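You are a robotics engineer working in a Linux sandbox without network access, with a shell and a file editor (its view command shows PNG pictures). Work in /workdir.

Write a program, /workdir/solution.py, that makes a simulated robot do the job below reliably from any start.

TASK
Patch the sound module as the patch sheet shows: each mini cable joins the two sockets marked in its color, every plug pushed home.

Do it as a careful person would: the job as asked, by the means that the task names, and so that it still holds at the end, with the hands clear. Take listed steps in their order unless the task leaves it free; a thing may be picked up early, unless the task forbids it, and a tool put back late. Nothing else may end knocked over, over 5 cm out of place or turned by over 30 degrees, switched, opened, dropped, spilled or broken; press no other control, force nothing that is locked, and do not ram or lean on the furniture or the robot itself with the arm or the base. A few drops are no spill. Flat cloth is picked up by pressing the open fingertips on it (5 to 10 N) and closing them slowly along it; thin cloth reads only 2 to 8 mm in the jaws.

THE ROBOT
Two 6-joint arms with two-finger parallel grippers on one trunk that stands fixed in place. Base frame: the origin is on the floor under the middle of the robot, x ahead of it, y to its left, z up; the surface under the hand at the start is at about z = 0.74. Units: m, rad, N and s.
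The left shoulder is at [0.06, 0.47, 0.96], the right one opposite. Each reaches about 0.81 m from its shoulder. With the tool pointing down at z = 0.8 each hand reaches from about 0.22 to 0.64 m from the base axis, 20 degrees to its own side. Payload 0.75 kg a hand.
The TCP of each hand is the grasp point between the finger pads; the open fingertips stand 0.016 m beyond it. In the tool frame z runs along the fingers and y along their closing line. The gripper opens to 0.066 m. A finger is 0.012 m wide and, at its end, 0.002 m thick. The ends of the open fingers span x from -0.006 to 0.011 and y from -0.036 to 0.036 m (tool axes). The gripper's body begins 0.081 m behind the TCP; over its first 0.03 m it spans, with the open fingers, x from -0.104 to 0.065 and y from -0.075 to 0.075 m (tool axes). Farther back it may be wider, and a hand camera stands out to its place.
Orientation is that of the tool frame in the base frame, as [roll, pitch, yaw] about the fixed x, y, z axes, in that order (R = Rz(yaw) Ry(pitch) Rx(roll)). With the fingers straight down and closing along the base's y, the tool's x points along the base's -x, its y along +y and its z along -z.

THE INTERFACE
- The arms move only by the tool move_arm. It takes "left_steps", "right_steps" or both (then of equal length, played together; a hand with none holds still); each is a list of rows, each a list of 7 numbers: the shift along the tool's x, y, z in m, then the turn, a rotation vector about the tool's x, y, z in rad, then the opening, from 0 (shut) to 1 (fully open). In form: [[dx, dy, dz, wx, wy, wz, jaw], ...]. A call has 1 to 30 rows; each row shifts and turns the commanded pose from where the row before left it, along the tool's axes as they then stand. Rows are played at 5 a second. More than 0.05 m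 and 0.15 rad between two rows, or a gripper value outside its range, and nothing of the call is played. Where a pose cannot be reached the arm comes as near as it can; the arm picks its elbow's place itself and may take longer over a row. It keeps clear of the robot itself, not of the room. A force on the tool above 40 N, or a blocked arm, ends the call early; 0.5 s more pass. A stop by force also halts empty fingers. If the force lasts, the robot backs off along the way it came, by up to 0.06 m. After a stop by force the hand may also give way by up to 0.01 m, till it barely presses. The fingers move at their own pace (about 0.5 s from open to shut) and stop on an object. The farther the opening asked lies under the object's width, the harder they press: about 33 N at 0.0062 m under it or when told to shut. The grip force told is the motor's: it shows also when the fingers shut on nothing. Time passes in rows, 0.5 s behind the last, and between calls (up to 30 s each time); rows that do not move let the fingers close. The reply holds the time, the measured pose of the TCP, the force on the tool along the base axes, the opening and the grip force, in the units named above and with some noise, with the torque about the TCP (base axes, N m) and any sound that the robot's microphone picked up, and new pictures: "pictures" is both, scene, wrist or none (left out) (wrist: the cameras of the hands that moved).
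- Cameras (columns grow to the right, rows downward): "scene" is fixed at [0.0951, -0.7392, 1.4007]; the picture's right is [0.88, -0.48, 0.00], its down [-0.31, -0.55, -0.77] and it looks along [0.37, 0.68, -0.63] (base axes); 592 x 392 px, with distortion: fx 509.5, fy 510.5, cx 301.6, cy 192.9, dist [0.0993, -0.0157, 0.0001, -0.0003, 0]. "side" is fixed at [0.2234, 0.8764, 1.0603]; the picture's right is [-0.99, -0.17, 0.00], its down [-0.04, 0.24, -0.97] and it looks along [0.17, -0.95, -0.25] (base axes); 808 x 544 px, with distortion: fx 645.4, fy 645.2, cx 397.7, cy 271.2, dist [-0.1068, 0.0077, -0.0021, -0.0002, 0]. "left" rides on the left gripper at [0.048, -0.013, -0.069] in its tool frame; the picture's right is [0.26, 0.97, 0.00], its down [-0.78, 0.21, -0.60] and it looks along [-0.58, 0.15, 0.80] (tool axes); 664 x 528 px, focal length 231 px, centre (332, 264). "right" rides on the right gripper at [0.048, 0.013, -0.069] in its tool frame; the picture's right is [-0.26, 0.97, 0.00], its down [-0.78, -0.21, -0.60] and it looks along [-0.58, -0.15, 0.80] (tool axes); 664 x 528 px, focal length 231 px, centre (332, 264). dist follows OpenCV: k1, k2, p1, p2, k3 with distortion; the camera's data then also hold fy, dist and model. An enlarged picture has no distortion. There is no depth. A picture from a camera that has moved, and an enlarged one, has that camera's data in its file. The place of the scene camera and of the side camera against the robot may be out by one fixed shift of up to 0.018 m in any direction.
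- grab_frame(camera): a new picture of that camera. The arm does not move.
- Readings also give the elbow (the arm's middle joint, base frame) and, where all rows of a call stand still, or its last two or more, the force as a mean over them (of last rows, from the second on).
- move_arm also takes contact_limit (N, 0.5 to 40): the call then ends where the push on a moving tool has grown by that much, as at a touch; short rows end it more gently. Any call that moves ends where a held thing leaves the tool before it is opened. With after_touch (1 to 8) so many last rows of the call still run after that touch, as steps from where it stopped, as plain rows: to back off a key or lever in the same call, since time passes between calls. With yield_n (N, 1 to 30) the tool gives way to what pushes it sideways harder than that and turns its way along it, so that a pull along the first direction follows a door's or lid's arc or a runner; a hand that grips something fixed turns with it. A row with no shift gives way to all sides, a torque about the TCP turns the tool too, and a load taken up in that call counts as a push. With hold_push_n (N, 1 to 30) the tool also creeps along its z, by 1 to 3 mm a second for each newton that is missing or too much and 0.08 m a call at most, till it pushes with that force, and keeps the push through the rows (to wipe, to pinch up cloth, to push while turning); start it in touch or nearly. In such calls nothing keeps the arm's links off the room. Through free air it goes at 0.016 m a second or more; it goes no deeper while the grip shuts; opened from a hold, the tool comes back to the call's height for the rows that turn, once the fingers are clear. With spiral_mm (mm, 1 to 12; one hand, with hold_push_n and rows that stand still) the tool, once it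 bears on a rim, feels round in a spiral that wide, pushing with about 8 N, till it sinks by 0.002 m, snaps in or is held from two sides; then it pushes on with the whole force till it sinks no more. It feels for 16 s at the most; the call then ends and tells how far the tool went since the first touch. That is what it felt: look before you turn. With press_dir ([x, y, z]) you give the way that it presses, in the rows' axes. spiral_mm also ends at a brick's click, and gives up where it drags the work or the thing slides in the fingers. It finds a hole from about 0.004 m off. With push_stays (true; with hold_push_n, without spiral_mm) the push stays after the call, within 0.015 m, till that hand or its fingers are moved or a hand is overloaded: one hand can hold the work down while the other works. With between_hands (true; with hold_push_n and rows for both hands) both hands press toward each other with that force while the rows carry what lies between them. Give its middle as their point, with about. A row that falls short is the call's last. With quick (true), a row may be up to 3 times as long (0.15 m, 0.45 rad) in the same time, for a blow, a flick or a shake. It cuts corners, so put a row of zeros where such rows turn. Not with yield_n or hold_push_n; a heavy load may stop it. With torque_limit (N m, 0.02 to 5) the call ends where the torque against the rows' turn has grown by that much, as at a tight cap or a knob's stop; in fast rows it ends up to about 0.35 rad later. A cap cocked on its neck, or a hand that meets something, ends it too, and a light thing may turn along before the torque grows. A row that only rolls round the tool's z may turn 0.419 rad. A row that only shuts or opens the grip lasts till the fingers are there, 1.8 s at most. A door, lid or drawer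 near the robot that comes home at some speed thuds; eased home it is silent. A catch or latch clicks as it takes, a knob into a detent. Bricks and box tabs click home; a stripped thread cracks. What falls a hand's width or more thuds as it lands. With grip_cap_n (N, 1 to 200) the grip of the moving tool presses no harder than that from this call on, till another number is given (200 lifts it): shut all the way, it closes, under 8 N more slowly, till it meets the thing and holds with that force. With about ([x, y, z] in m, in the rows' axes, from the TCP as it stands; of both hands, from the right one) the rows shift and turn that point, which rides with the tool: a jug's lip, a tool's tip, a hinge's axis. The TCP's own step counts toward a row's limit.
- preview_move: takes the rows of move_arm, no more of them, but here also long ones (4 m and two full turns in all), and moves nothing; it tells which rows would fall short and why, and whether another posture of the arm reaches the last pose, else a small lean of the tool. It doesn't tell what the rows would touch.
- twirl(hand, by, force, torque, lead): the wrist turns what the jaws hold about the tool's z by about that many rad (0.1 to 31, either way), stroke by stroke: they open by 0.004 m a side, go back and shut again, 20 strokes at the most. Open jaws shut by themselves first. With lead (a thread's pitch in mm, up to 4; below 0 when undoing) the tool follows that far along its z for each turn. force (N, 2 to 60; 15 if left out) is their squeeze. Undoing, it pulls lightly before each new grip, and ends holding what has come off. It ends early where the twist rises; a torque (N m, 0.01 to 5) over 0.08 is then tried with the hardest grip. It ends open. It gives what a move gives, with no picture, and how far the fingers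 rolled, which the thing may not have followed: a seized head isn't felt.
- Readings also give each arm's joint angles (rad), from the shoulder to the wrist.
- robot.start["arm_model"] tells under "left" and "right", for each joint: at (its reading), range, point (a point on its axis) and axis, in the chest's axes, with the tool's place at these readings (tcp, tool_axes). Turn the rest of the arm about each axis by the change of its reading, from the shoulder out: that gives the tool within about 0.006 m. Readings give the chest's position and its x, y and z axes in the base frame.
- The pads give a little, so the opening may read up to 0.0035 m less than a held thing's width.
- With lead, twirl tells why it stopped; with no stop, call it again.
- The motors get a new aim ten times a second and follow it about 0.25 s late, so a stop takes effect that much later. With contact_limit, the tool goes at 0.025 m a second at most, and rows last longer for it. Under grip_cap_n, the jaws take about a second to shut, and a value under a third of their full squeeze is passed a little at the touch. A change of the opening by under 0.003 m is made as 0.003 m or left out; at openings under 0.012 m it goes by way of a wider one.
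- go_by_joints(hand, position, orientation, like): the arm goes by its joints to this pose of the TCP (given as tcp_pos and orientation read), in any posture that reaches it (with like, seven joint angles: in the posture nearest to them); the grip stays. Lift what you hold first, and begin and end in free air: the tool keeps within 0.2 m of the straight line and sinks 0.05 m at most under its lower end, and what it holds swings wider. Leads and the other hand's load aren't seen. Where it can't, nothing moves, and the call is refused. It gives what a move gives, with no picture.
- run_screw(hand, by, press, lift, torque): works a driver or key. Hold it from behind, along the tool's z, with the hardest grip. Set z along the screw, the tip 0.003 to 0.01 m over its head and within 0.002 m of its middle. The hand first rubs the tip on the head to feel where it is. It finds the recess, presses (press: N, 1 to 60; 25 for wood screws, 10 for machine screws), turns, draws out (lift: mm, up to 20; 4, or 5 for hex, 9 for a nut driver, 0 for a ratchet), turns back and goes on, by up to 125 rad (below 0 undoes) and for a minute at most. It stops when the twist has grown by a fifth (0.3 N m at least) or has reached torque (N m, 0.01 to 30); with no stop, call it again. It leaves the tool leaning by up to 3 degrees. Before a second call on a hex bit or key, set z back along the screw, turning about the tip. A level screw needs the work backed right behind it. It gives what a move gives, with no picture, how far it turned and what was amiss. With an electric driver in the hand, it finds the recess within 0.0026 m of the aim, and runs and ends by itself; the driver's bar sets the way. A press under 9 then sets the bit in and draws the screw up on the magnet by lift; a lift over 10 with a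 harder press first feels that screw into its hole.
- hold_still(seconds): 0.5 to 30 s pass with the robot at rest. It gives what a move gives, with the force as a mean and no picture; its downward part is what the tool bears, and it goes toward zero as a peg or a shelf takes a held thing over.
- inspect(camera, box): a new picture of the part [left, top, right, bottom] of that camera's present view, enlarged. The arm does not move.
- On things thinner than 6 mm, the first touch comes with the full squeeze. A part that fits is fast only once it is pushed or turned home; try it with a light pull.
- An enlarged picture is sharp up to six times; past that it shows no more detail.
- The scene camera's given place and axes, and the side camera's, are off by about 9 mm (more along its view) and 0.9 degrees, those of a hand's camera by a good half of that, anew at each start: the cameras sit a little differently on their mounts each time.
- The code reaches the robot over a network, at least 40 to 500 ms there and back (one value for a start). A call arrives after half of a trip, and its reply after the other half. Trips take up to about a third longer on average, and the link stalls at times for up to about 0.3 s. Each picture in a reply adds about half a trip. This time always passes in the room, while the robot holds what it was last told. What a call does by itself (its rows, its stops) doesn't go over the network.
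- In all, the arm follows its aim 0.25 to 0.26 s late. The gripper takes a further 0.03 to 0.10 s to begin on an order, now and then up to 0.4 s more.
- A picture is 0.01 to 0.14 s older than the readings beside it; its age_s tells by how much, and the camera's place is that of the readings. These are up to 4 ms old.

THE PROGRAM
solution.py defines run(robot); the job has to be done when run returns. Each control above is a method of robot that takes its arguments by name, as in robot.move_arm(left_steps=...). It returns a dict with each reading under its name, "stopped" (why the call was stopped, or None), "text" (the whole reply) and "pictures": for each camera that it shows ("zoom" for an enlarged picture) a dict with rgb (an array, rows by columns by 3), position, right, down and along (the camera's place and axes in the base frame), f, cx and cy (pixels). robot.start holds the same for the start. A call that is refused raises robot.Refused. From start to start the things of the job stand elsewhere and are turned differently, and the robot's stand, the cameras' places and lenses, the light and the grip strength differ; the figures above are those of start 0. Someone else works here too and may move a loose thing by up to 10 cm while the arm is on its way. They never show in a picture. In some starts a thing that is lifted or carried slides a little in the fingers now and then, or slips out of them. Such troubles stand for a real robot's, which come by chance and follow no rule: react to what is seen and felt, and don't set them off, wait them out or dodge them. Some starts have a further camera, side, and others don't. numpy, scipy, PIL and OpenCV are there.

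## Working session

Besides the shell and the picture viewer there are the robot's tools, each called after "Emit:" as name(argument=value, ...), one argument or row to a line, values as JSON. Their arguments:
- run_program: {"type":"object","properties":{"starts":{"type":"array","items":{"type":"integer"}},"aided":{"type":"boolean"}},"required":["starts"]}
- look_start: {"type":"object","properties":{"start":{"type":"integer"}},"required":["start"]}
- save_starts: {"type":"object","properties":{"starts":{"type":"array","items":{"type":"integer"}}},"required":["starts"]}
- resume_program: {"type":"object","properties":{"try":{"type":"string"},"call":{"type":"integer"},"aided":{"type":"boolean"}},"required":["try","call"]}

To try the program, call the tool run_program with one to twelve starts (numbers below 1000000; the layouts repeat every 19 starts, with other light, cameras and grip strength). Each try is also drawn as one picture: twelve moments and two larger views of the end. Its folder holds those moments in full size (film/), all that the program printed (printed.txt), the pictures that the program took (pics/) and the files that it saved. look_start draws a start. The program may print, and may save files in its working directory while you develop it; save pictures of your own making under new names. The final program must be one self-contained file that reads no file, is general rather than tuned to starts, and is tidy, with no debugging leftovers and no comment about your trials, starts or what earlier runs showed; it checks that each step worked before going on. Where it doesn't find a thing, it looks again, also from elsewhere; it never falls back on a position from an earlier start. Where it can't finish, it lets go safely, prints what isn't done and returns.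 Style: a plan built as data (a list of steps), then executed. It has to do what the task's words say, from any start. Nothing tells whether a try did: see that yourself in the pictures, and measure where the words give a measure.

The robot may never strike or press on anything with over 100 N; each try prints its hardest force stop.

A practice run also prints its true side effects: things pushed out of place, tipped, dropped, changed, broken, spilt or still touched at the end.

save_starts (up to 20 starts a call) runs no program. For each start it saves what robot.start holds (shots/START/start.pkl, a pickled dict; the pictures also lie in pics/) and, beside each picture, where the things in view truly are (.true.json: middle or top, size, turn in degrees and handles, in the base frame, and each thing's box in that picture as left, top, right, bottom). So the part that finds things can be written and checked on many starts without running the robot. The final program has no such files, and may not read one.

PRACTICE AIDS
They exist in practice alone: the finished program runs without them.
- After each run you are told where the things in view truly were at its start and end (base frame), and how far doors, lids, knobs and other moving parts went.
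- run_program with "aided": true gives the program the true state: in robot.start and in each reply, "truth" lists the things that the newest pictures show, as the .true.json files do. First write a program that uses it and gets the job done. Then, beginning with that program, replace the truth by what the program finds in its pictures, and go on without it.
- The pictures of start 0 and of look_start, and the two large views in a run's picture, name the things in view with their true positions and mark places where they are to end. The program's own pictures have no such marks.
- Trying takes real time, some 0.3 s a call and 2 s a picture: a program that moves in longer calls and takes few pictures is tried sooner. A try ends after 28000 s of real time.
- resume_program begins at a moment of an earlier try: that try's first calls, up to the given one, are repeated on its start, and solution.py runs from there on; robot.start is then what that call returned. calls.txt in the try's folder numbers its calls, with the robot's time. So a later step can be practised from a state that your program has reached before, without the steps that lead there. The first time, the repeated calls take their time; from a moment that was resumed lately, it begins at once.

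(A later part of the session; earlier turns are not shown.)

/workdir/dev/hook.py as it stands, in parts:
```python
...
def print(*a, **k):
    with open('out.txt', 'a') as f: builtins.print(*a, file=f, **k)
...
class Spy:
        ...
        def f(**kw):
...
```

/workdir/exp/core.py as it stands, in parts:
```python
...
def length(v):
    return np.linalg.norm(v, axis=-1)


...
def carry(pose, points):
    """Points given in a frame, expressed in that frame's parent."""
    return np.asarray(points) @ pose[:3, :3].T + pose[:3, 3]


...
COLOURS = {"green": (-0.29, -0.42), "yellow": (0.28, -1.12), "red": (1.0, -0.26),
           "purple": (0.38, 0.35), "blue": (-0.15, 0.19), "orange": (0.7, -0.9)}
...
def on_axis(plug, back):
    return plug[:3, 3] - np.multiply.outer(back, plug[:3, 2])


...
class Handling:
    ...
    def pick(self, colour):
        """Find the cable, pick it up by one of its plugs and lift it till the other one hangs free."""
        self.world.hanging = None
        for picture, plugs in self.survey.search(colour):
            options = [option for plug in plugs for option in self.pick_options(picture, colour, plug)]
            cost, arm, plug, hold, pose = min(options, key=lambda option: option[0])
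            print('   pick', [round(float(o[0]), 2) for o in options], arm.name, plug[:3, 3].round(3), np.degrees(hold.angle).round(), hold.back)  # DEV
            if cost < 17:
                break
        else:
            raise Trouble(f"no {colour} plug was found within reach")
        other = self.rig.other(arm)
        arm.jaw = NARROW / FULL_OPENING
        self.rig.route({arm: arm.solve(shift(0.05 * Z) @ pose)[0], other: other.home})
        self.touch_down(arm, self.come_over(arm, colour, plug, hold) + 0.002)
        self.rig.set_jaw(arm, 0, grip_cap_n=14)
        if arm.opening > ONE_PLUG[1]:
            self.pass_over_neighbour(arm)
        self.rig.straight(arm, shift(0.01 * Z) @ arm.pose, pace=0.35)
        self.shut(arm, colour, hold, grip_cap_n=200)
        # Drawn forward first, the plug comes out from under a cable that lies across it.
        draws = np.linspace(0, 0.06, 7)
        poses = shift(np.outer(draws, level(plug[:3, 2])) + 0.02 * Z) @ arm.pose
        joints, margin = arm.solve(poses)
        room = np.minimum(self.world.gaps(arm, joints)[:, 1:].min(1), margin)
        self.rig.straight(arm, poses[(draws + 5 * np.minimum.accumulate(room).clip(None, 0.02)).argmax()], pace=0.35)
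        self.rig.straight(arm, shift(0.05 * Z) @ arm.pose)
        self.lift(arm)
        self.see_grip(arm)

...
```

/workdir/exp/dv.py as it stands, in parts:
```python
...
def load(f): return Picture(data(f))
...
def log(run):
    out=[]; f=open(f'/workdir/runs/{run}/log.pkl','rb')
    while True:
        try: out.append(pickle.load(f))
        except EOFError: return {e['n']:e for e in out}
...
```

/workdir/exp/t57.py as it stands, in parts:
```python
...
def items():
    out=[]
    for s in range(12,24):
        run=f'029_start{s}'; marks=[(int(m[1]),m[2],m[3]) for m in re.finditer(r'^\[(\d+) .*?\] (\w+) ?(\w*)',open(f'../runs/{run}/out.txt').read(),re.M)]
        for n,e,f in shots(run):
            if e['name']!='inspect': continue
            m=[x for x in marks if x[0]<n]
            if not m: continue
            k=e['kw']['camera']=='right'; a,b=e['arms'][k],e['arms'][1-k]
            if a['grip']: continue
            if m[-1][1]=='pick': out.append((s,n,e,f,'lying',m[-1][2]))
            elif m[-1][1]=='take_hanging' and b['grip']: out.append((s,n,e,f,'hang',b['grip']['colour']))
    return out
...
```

```bash
cd /workdir/exp; cat > t60.py <<'E'
from dv import *
import core, multiprocessing as mp
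I,R=pickle.load(open('t57.pkl','rb')); rows=[]; Ls={}; keep=[]
for it,r in zip(I,R):
    if r['kind']!='lying' or r['wide'] or not r['old']: continue
    s,n=r['s'],r['n']
    if s not in Ls: Ls={s:log(f'029_start{s}')}
    L=Ls[s]; k=it[2]['kw']['camera']=='right'
    m=next((j for j in range(n,n+12) if j in L and L[j]['kw'].get('grip_cap_n')==14),None)
    if m is None: continue
    pose=L[m]['arms'][k]['pose']; f=carry(pose,(.0045,0,.016)); near=lambda P:min((on_axis(g,.027) for g in P),key=lambda x:length((x-f)[:2]))
    rows.append((s,n,m-n,1e3*(near(r['old'])[2]-f[2]-.0055),1e3*(near(r['new'])[2]-f[2]-.0055),list(COLOURS).index(r['colour']))); keep.append((it,f,min(r['old'],key=lambda g:length((on_axis(g,.027)-f)[:2]))))
v=np.array(rows); pickle.dump(keep,open('t60.pkl','wb'))
for name,k in (('last',v[:,2]==2),('earlier',v[:,2]>2)):
    print(name,k.sum(),'old',np.percentile(v[k,3],[0,10,50,90,100]).round(1),'new',np.percentile(v[k,4],[0,10,50,90,100]).round(1))
for c,n in enumerate(COLOURS):
    k=v[:,5]==c
    if k.any(): print(n,k.sum(),np.median(v[k,3:5],0).round(1),v[k,3:5].std(0).round(1))
E
python3 t60.py
```

```text
last 43 old [-11.1  -9.1  -2.9  -0.2   0.4] new [-11.9  -9.5  -4.1  -1.9  -0.4]
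earlier 61 old [-15.9  -9.7  -3.8   0.6   1.1] new [-15.9 -10.   -4.2  -1.7   1. ]
green 29 [-6.3 -6.1] [2.3 2.4]
yellow 32 [-0.2 -3.3] [4.  3.8]
red 17 [-1.5 -3.8] [1.8 1.3]
purple 16 [-2.9 -4.3] [1.8 1.8]
blue 10 [-8.5 -7.6] [3.4 4.4]
```

```bash
cd /workdir/exp; python3 t49.py 029 12 14 15 16 17 18 19 20 21 22 23 | cut -c1-150 | head -90
```

```text
12:98 en l11 |pk z-0.4 f0.7,4.1 t0.6,3.8 d-0.1 |pk z7.5 f4.3,8.2 t4.5,7.8 d-9.6
12:195 en l11 |pk z-3.7 f-0.8,0.9 t-0.7,0.0 d3.9 |D z-8.1 f0.2,1.0 t0.2,0.0 d8.4 |pk z-2.9 f0.7,0.6 t1.3,0.3 d3.0
12:225 en l11 |pk z-1.5 f4.6,0.1 t2.6,-0.5 d-1.8 |D z-1.6 f3.4,0.4 t1.8,-0.3 d-0.4 |pk z-2.0 f6.6,2.2 t-0.0,-0.3 d-1.6 |D z-2.9 f5.3,2.5 t-1.0,0.0 d0.
12:275 en r12 |pk z-3.4 f1.4,-0.6 t1.4,0.0 d2.7 |D z-7.9 f-0.3,-0.3 t-0.4,0.2 d8.0
12:285 ta r12 |P* z-14.8 f0.1,-0.1 t-0.0,0.1
12:290 ta l11 |P* z-15.0 f1.4,0.4 t0.6,0.0
12:454 en l10 |pk z-2.8 f-0.8,0.5 t0.0,0.7 d3.3 |D z-4.7 f1.6,0.9 t2.8,1.1 d3.9
12:466 en r13 |pk z-2.6 f-1.2,1.0 t-0.5,0.1 d3.1 |D z-7.2 f-0.3,1.0 t0.5,0.2 d7.3
12:480 ta r13 |P* z-16.8 f-1.1,0.3 t-0.3,-0.3
12:485 ta l10 |P z-11.1 f1.7,1.0 t3.0,1.5
12:489 ta l10 |P* z-21.4 f-3.6,-0.1 t-2.8,2.8
12:573 en l01 |pk z0.0 f2.6,1.5 t2.9,1.4 d-1.4
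14:90 en l11 |pk z-2.9 f1.3,-0.0 t1.3,-0.6 d2.5 |D z-4.6 f1.5,-0.1 t1.6,-0.8 d4.1
14:100 en r12 |pk z0.0 f2.5,-1.5 t2.5,-1.5 d-0.6 |pk z-3.1 f0.2,0.4 t0.3,0.1 d3.0 |D z-7.4 f0.8,0.2 t0.9,-0.1 d7.2
14:134 ta r12 |P* z-16.5 f0.4,0.2 t0.5,-0.2
14:139 ta l11 |P z-10.9 f3.0,-1.1 t3.4,-1.8
14:143 ta l11 |P* z-17.6 f-3.6,-0.2 t-4.1,-3.3
15:60 en l11 |pk z-3.9 f-0.1,-0.0 t-0.2,-1.0 d4.2
15:117 en l11 |pk z-2.7 f0.1,1.0 t0.2,-0.1 d2.6 |D z-7.1 f-0.3,0.9 t-0.1,-0.3 d7.2
15:129 en r12 |pk z-3.3 f1.6,-0.1 t1.3,-0.3 d2.8 |D z-8.3 f0.5,-0.3 t0.4,-0.7 d8.5
15:147 ta l11
15:293 en l11 |pk z-3.5 f0.6,0.8 t0.4,0.1 d3.2 |D z-7.0 f0.5,0.7 t0.4,-0.0 d6.8
15:303 en r12 |pk z-2.7 f1.0,0.8 t1.1,0.6 d2.3 |D z-7.7 f0.1,0.4 t0.3,0.3 d7.7
15:319 ta r12 |P z-14.0 f1.1,0.1 t1.4,0.1
15:323 ta r12 |P* z-15.3 f-0.8,-0.7 t-1.2,2.1
15:333 ta l11 |P* z-14.5 f-0.5,-0.2 t-0.6,-0.9
15:445 en l10 |pk z-3.8 f0.2,1.4 t0.2,0.2 d3.7 |D z-7.0 f0.4,1.0 t0.4,-0.0 d6.8
15:457 en r13 |pk z-3.4 f0.4,0.5 t0.3,0.1 d3.3 |D z-7.2 f1.1,0.3 t1.3,-0.0 d6.8
15:465 ta r13 |P* z-15.0 f-0.0,0.2 t0.3,-0.1
15:470 ta l10 |P* z-15.1 f-0.9,0.3 t-0.9,-0.6
15:529 en l03 |pk z-3.7 f0.6,-0.0 t0.7,-0.1 d3.5 |D z-6.9 f0.6,-0.1 t0.9,-0.0 d6.7
15:541 en r24
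15:551 ta l03
16:100 en l11 |pk z-3.9 f0.3,1.7 t-0.1,0.9 d3.6 |D z-7.8 f-0.3,1.3 t-0.7,0.5 d7.8
16:112 en r12 |pk z-2.8 f1.1,0.7 t1.2,0.2 d2.4 |D z-5.5 f2.1,0.9 t2.4,0.5 d4.7
16:122 ta r12 |P* z-19.1 f0.2,0.1 t0.5,-0.5
16:127 ta l11 |P* z-14.9 f0.0,0.2 t-0.5,-0.3
16:230 en l10 |pk z-4.0 f0.5,0.2 t0.4,0.6 d3.9 |D z-7.0 f0.9,0.2 t0.9,0.5 d6.8
16:242 en r13 |pk z-3.3 f-1.1,1.1 t-0.4,0.4 d3.7 |D z-4.8 f1.2,2.1 t2.2,1.4 d4.0
16:252 ta r13 |P* z-17.6 f1.7,0.4 t2.6,0.0
16:257 ta l10 |P* z-16.7 f-1.3,0.1 t-1.6,0.4
16:338 en l03 |pk z-3.3 f0.3,-0.1 t-0.0,-0.2 d3.2 |D z-7.8 f0.5,-0.0 t0.3,-0.2 d7.6
16:356 en r24
16:369 en r24 |pk z-1.4 f0.3,-0.5 t0.3,-0.3 d1.2 |D z-7.3 f-0.1,0.1 t-0.2,0.2 d7.3
16:385 ta r24 |P* z-14.6 f-0.5,0.1 t-0.6,0.1
16:390 ta l03 |P* z-14.3 f0.9,0.1 t0.7,-0.2
16:531 en l01
16:546 en l01
17:76 en l11 |pk z-3.4 f-0.7,0.7 t0.9,0.1 d3.6 |D z-8.0 f1.1,0.8 t2.9,0.3 d7.7
17:88 en r12 |pk z-1.8 f2.0,-0.5 t2.0,-0.2 d0.9 |D z-8.0 f2.6,-0.7 t2.8,-0.6 d6.8
17:100 ta r12 |P* z-16.0 f1.7,-0.5 t2.1,-0.5
17:105 ta l11 |P z-11.8 f0.8,0.1 t2.8,-0.4
17:109 ta l11
17:129 en l11 |pk z-4.8 f4.0,2.8 t0.6,0.4 d2.2 |D z-8.4 f1.2,2.1 t-2.2,-0.1 d7.6
17:156 ta r12
17:172 ta r12
17:188 ta r12
17:208 ta r12
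17:226 ta r12
17:250 ta r12
18:59 en l11 |pk z-3.6 f1.5,1.4 t1.3,0.7 d2.8 |D z-7.5 f1.4,1.2 t1.4,0.6 d6.8
18:69 en r12 |pk z-3.1 f-0.2,1.5 t-0.0,0.8 d3.3 |D z-7.8 f-0.5,1.1 t-0.3,0.3 d8.0
18:79 ta r12 |P* z-15.2 f1.1,0.4 t1.3,-0.1
18:84 ta l11 |P* z-16.6 f0.4,0.3 t0.4,-0.3
19:109 en l11 |pk z-3.9 f1.8,-0.1 t1.9,-0.5 d3.0 |D z-7.8 f0.4,-0.4 t0.6,-1.0 d7.5
19:125 en r12 |pk z-2.7 f0.3,0.8 t0.8,-0.2 d2.6 |D z-7.8 f0.5,0.6 t0.9,-0.3 d7.6
19:135 ta r12 |P* z-15.5 f0.4,0.1 t0.6,-0.6
19:140 ta l11 |P* z-14.7 f-0.4,-0.3 t-0.3,-0.8
19:316 en l10 |pk z-3.5 f-0.3,-0.1 t0.3,0.4 d3.6 |D z-6.9 f0.2,-0.3 t0.9,0.3 d6.8
19:330 en r13 |pk z-3.4 f-0.1,0.7 t0.1,0.2 d3.4 |D z-7.8 f0.2,0.7 t0.5,0.1 d7.8
19:340 ta r13 |P* z-16.2 f-0.6,0.2 t-0.6,-0.5
19:345 ta l10 |P* z-18.6 f-1.1,-0.1 t-0.5,0.6
19:411 en l03 |pk z-3.1 f0.2,-1.2 t0.3,-0.3 d3.1 |D z-7.9 f-0.3,-0.9 t-0.2,0.1 d8.0
19:423 en r24 |pk z-3.1 f0.7,-0.3 t0.8,0.3 d2.8 |D z-7.0 f0.2,0.2 t0.5,0.7 d6.9
19:433 ta r24 |P* z-19.3 f-1.2,0.1 t-1.0,0.4
19:438 ta l03 |P* z-15.4 f-0.6,-0.6 t-0.6,0.3
19:571 en l01 |pk z-3.3 f-0.5,-1.1 t-0.4,-0.5 d3.6 |D z-8.3 f-0.9,-0.9 t-0.7,-0.3 d8.6
19:583 en r14 |pk z-3.4 f0.1,-1.6 t-0.0,-1.2 d3.1 |D z-7.3 f0.4,-1.5 t0.4,-1.2 d6.9
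19:593 ta r14 |P* z-18.1 f-0.3,-0.1 t-0.4,-0.0
19:598 ta l01 |P* z-14.3 f-0.8,-0.6 t-0.9,0.1
19:702 en l04
20:102 en l11 |pk z-3.8 f1.4,-1.2 t1.1,-0.3 d3.5 |D z-8.3 f1.2,-1.0 t0.9,-0.2 d8.0
20:116 en r12 |pk z-3.7 f1.5,-1.4 t1.1,-0.4 d3.3 |pk z-3.7 f1.2,-1.5 t1.3,-0.9 d3.1
20:140 ta r12 |P* z-15.3 f0.1,0.1 t0.2,0.7
20:145 ta l11 |P* z-14.9 f1.6,-0.2 t1.2,0.2
20:268 en l10 |pk z-3.3 f-0.3,-0.7 t-0.3,0.1 d3.4 |D z-7.2 f0.5,-0.8 t0.7,-0.1 d6.9
20:282 en r13 |pk z-3.3 f0.0,1.3 t0.3,0.3 d3.3 |D z-8.2 f0.6,1.1 t0.9,0.2 d7.9
20:292 ta r13 |P* z-15.1 f-0.2,0.3 t0.1,-0.6
20:297 ta l10 |P* z-14.9 f-0.4,-0.3 t-0.3,0.5
20:354 en l01 |pk z-3.4 f0.7,-1.1 t0.2,-0.6 d3.2 |D z-8.0 f0.4,-0.9 t0.1,-0.5 d7.9
```

```bash
cd /workdir && ls && wc -l src/*.py
```

```text
build.py
dev
exp
pics
runs
shots
solution.py
src
src_023
src_024
src_025
src_026
src_028
src_029
src_old
start0
v
    96 src/a_geometry.py
   124 src/b_arm.py
    82 src/c_picture.py
   194 src/d_board.py
   205 src/e_plug.py
    73 src/f_world.py
   214 src/g_rig.py
   129 src/h_survey.py
   365 src/i_hold.py
   315 src/j_socket.py
    90 src/k_job.py
     7 src/l_run.py
  1894 total
```

```bash
cd /workdir && cat src/a_geometry.py src/b_arm.py src/c_picture.py
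```

```text
import collections
import contextlib
import functools
import itertools
import re

import cv2
import numpy as np
from scipy.spatial.transform import Rotation

HANDS = ("left", "right")
OTHER = {"left": "right", "right": "left"}
SIDE = {"left": 1, "right": -1}
X, Y, Z = np.eye(3)
DEG = np.pi / 180


class Trouble(Exception):
    """A step did not have its effect."""


# ------------------------------------------------------------------ geometry

def length(v):
    return np.linalg.norm(v, axis=-1)


def unit(v):
    return v / np.maximum(length(v), 1e-12)[..., None]


def frame(rotation=np.eye(3), position=(0, 0, 0)):
    """A 4 x 4 pose, or a stack of them."""
    stack = np.broadcast_shapes(np.shape(rotation)[:-2], np.shape(position)[:-1])
    pose = np.zeros(stack + (4, 4))
    pose[..., :3, :3], pose[..., :3, 3], pose[..., 3, 3] = rotation, position, 1
    return pose


def shift(vector):
    return frame(position=vector)


def inverse(pose):
    return np.linalg.inv(pose)


def carry(pose, points):
    """Points given in a frame, expressed in that frame's parent."""
    return np.asarray(points) @ pose[:3, :3].T + pose[:3, 3]


def rotation(vector):
    vector = np.asarray(vector, float)
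    matrices = Rotation.from_rotvec(vector.reshape(-1, 3)).as_matrix()
    return matrices.reshape(vector.shape + (3,))


def about(axis, angle):
    return rotation(np.multiply.outer(angle, axis))


def rotation_vector(pose):
    return Rotation.from_matrix(pose[..., :3, :3]).as_rotvec()


def aligning(a, b):
    """The smallest rotation that takes direction a to direction b."""
    normal = np.cross(a, b) + 1e-9 * X
    return rotation(unit(normal) * np.arctan2(length(normal), np.dot(a, b)))


def blend(a, b, parts):
    """Poses at the given parts of the straight way from pose a to pose b."""
    turn = np.multiply.outer(parts, rotation_vector(inverse(a) @ b))
    way = np.multiply.outer(parts, b[:3, 3] - a[:3, 3])
    return frame(a[:3, :3] @ rotation(turn), a[:3, 3] + way)


def attitude(heading, pitch, roll=0.0):
    """Tool axes: fingers raised from straight down by pitch, toward heading."""
    return about(Z, heading) @ about(Y, np.pi - pitch) @ about(Z, roll)


def combinations(*choices):
    """One flat array for each list of choices, covering all their combinations."""
    return [grid.ravel() for grid in np.meshgrid(*choices, indexing="ij")]


def retracted(pose, distance):
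    return pose @ shift(-distance * Z)


def level(direction):
    return unit(direction * (1, 1, 0))


# ---------------------------------------------------------------------- arms

UPPER_ARM, FOREARM, HAND = np.hypot(0.3, 0.06), 0.3, 0.2
ELBOW_OFFSET = np.arctan2(0.06, 0.3)
# Working ranges: the elbow and the wrist stay bent, away from their singularities.
JOINT_LOW = np.array([-2.6, -1.5, ELBOW_OFFSET + 0.3, -2.95, 0.25, -2.95])
JOINT_HIGH = np.array([2.6, 1.17, 2.9, 2.95, 2.1, 2.95])
# How far friction lets each joint rest behind its command, and how that grows with each metre of reach.
JOINT_PLAY = np.array([0.0025, 0.0085, 0.0075, 0.003, 0.004, 0.003])
LOAD_PLAY = np.array([0, 0.023, 0, 0, 0, 0])
JOINT_STIFFNESS = np.array([160, 215, 440, 52, 110, 50])
SHOULDER, WRIST = np.array([0, 1, 0, 0, 0, 0]), np.array([0, 0, 0, 1, 1, 1])
FULL_OPENING = 0.066
FINGER_END, FINGER_MIDDLE = 0.016, 0.0045
BODY_SPHERES = 10


def hand_spheres(side, opening):
    """Spheres (x, y, z, radius) that cover a hand, in its tool frame: first its body, then its fingers."""
    spheres = [(0, 0, -0.14, 0.04), (0, 0, -0.19, 0.036),
               (0.054, -0.014 * side, -0.078, 0.016), (0.036, -0.013 * side, -0.092, 0.012),
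               (-0.087, 0, -0.116, 0.026), (-0.05, 0, -0.118, 0.022)]
    spheres += [(0, y, -0.103, 0.027) for y in (-0.052, -0.018, 0.018, 0.052)]
    for z, radius in ((0.012, 0.004), (0.002, 0.007), (-0.012, 0.011), (-0.032, 0.017), (-0.058, 0.023)):
        aside = opening / 2 + 0.7 * radius - 0.002
        spheres += [(FINGER_MIDDLE, sign * aside, z, radius) for sign in (-1, 1)]
    return np.array(spheres)


class Arm:
    """One arm's kinematics and its latest readings."""

    def __init__(self, name, start):
        self.name, self.side = name, SIDE[name]
        self.shoulder = np.array(start["chest position"]) + (0.06, 0.47 * self.side, 0)
        self.lead, self.looseness = np.zeros(6), np.ones(6)
        self.jaw = 1.0
        self.grip = None
        self.read(start)
        self.lens = Picture(start["pictures"][name])
        self.mount = inverse(self.pose) @ self.lens.pose
        self.home = self.solve(frame(attitude(-0.5 * self.side, 25 * DEG), (0.3, 0.24 * self.side, 1.1)))[0]

    def read(self, reply):
        turn = Rotation.from_euler("xyz", reply[self.name + "_orientation"])
        self.pose = frame(turn.as_matrix(), reply[self.name + "_tcp_pos"])
        self.joints = self.solve(self.pose)[0]
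        self.opening = reply[self.name + "_opening"]
        self.force = np.array(reply[self.name + "_wrist_force"])  # DEV

    def links(self, joints):
        """The tool's pose and the elbow's place for joint angles."""
        q = np.moveaxis(joints, -1, 0)
        waist = about(Z, q[0])
        upper, fore = waist @ about(Y, q[1] + ELBOW_OFFSET), waist @ about(Y, q[1] + q[2])
        tool = fore @ about(Z, q[3]) @ about(Y, q[4]) @ about(Z, q[5])
        elbow = self.shoulder + UPPER_ARM * upper[..., 2]
        return frame(tool, elbow + FOREARM * fore[..., 2] + HAND * tool[..., 2]), elbow

    def solve(self, pose):
        """Joint angles for a tool pose, and their least margin (negative: out of reach)."""
        wrist = pose[..., :3, 3] - HAND * pose[..., :3, 2] - self.shoulder
        cosine = (length(wrist) ** 2 - UPPER_ARM ** 2 - FOREARM ** 2) / (2 * UPPER_ARM * FOREARM)
        bend = np.arccos(np.clip(cosine, -1, 1))
        waist = np.arctan2(wrist[..., 1], wrist[..., 0])
        lean = (np.arctan2(length(wrist[..., :2]), wrist[..., 2])
                - np.arctan2(FOREARM * np.sin(bend), UPPER_ARM + FOREARM * np.cos(bend)))
        w = about(Y, -lean - bend) @ about(Z, -waist) @ pose[..., :3, :3]
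        joints = np.stack([waist, lean - ELBOW_OFFSET, bend + ELBOW_OFFSET,
                           np.arctan2(w[..., 1, 2], w[..., 0, 2]),
                           np.arccos(np.clip(w[..., 2, 2], -1, 1)),
                           np.arctan2(w[..., 2, 1], -w[..., 2, 0])], -1)
        return joints, np.minimum(joints - JOINT_LOW, JOINT_HIGH - joints).min(-1)

    def spheres(self, joints, opening=None):
        """Centres and radii of spheres that cover the hand and the arm."""
        pose, elbow = self.links(joints)
        hand = hand_spheres(self.side, self.opening if opening is None else opening)
        centres = hand[:, :3] @ np.swapaxes(pose[..., :3, :3], -1, -2) + pose[..., None, :3, 3]
        wrist = pose[..., :3, 3] - HAND * pose[..., :3, 2]
        arm = [wrist + (elbow - wrist) * part for part in (0.2, 0.4, 0.6, 0.8, 1)]
        return np.concatenate([centres, np.stack(arm, -2)], -2), np.r_[hand[:, 3], [0.04] * len(arm)]

    def play(self, joints):
        reach = UPPER_ARM * np.sin(joints[1] + ELBOW_OFFSET) + FOREARM * np.sin(joints[1] + joints[2])
        return (JOINT_PLAY + LOAD_PLAY * reach) * self.looseness

    def aims(self, track):
        """Joint commands for a track, from the present one on: each joint is led by its play."""
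        aims, lead = [self.joints + self.lead], self.lead
        for before, joints in zip([self.joints, *track], track):
            lead = np.clip(lead + 10 * (joints - before), -self.play(joints), self.play(joints))
            aims.append(joints + lead)
        return np.array(aims)

    def follow(self, before, aims):
        """Tell from where a free move has ended how far each joint's command now leads it."""
        errors, play, joints = np.linspace(-0.05, 0.05, 101)[:, None], self.play(self.joints), before
        moved, leads = self.joints - before, (aims[0] - before, aims[-1] - self.joints)
        if 0.004 < abs(moved[1]) < 0.3 and leads[0][1] * np.sign(moved[1]) < -0.8 * play[1] and leads[1][1] * moved[1] > 0:
            # The shoulder has turned back, which shows how much play it has.
            ratio = abs(leads[1] - leads[0])[1] / (2 * play[1])
            self.looseness[1] = np.clip(self.looseness[1] * np.clip(ratio, 0.7, 1.3) ** 0.3, 0.7, 1.2)
        for aim in aims:
            joints = np.clip(joints, aim + errors - play, aim + errors + play)
        best = ((abs(joints - self.joints) - 0.002).clip(0) + 0.3 * abs(errors)).argmin(0)
        self.lead = aims[-1] + errors[best, 0] - self.joints

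    def slopes(self, point):
        """How a point of the tool, given in its frame, moves with each joint: one row a joint."""
        places = self.links(self.joints + 1e-6 * np.eye(7, 6))[0][:, :3] @ (*point, 1)
        return (places[:6] - places[6]) / 1e-6

    def give(self, force):
        """How far the joints give way when the tool exerts a force."""
        return self.slopes((0, 0, 0)) @ force / JOINT_STIFFNESS

    def steps(self, track):
        """Shifts and turns, in the tool's axes, from each pose of a joint track to the next."""
        poses = self.links(track)[0]
        steps = inverse(poses[:-1]) @ poses[1:]
        return np.c_[steps[:, :3, 3], rotation_vector(steps)]


# ------------------------------------------------------------------ pictures

# Colours as (log red/green, log blue/green).
COLOURS = {"green": (-0.29, -0.42), "yellow": (0.28, -1.12), "red": (1.0, -0.26),
           "purple": (0.38, 0.35), "blue": (-0.15, 0.19), "orange": (0.7, -0.9)}
BACKGROUND = [(0.04, -0.05), (0.12, -0.22), (0.26, -0.48), (0.38, -0.62), (0.47, -0.5), (0.3, -0.25), (0, -0.25)]


def sample(image, pixels):
    """The image's values at pixel positions of any array shape."""
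    shape = pixels.shape[:-1]
    grid = np.clip(pixels, -1e4, 1e4).astype(np.float32).reshape(-1, shape[-1], 2)
    values = cv2.remap(image, grid[..., 0], grid[..., 1], cv2.INTER_LINEAR, borderMode=cv2.BORDER_REPLICATE)
    return values.reshape(shape + image.shape[2:])


def blur(image, sigma):
    return cv2.GaussianBlur(image.astype(np.float32), (0, 0), sigma)


def peaks(scores, offsets):
    """For each row of scores: the offset of its peak, between samples, and the peak's height."""
    k = np.clip(scores.argmax(1), 1, len(offsets) - 2)
    before, top, after = (scores[np.arange(len(k)), k + i] for i in (-1, 0, 1))
    part = np.clip(0.5 * (before - after) / np.minimum(before - 2 * top + after, -1e-9), -1, 1)
    return offsets[k] + part * (offsets[1] - offsets[0]), top


def colour_tables():
    """For each colour, a table from chroma (50 cells a unit, 0 in the middle) to likeness, 0 to 1."""
    chroma = np.stack(np.meshgrid(*[np.arange(-100, 101) / 50] * 2), -1)[:, :, None]
    gaps = {name: length(chroma - np.outer((0.8, 1, 1.2), colour)).min(2) for name, colour in COLOURS.items()}
    background = length(chroma - BACKGROUND).min(2)
    rivals = {name: np.min([background] + [gaps[other] for other in gaps if other != name], 0) for name in gaps}
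    return {name: np.clip(0.5 + 1.1 * (rivals[name] - gaps[name]) / (rivals[name] + gaps[name]), 0, 1).astype(np.float32)
            for name in gaps}


COLOUR_TABLES = colour_tables()


class Picture:
    """A hand camera's picture, with its pinhole model and its pose in the base frame."""

    def __init__(self, data):
        self.rgb, self.focus = data["rgb"], data["f"]
        self.centre = np.array([data["cx"], data["cy"]]) - 0.5
        self.size = np.array(self.rgb.shape[1::-1])
        axes = Rotation.from_matrix(np.transpose([data["right"], data["down"], data["along"]]))
        self.pose = frame(axes.as_matrix(), data["position"])
        self.smooth = blur(self.rgb, 0.8) + 12
        self.level = 0.5 * (self.smooth.min(2) + self.smooth.mean(2))
        self.hidden = np.zeros(self.level.shape, np.uint8)

    def pixel(self, points):
        return points[..., :2] / np.maximum(points[..., 2:], 1e-4) * self.focus + self.centre

    def ray(self, pixels):
        slope = (pixels - self.centre) / self.focus
        return unit(np.concatenate([slope, np.ones_like(slope[..., :1])], -1))

    def slope(self, points, across):
        """How far points move across the picture, in given directions, per metre of their shift."""
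        depth = points[:, 2:]
        return np.c_[across, -(across * points[:, :2]).sum(1, keepdims=True) / depth] * self.focus / depth

    def shows(self, pixels, border=1):
        return ((pixels >= border) & (pixels <= self.size - 1 - border)).all(-1)

    def hide(self, corners):
        """Mark what lies behind the hull of these points as hidden."""
        cv2.fillConvexPoly(self.hidden, cv2.convexHull(self.pixel(corners).round().astype(np.int32)), 1)

    def clear(self, pixels):
        return sample(self.hidden, pixels) == 0

    def likeness(self, colour):
        """How much each pixel looks like this colour, from 0 to 1."""
        chroma = np.log(self.smooth[..., ::2] / self.smooth[..., 1:2])
        return sample(COLOUR_TABLES[colour], 100 + 50 * chroma)
```

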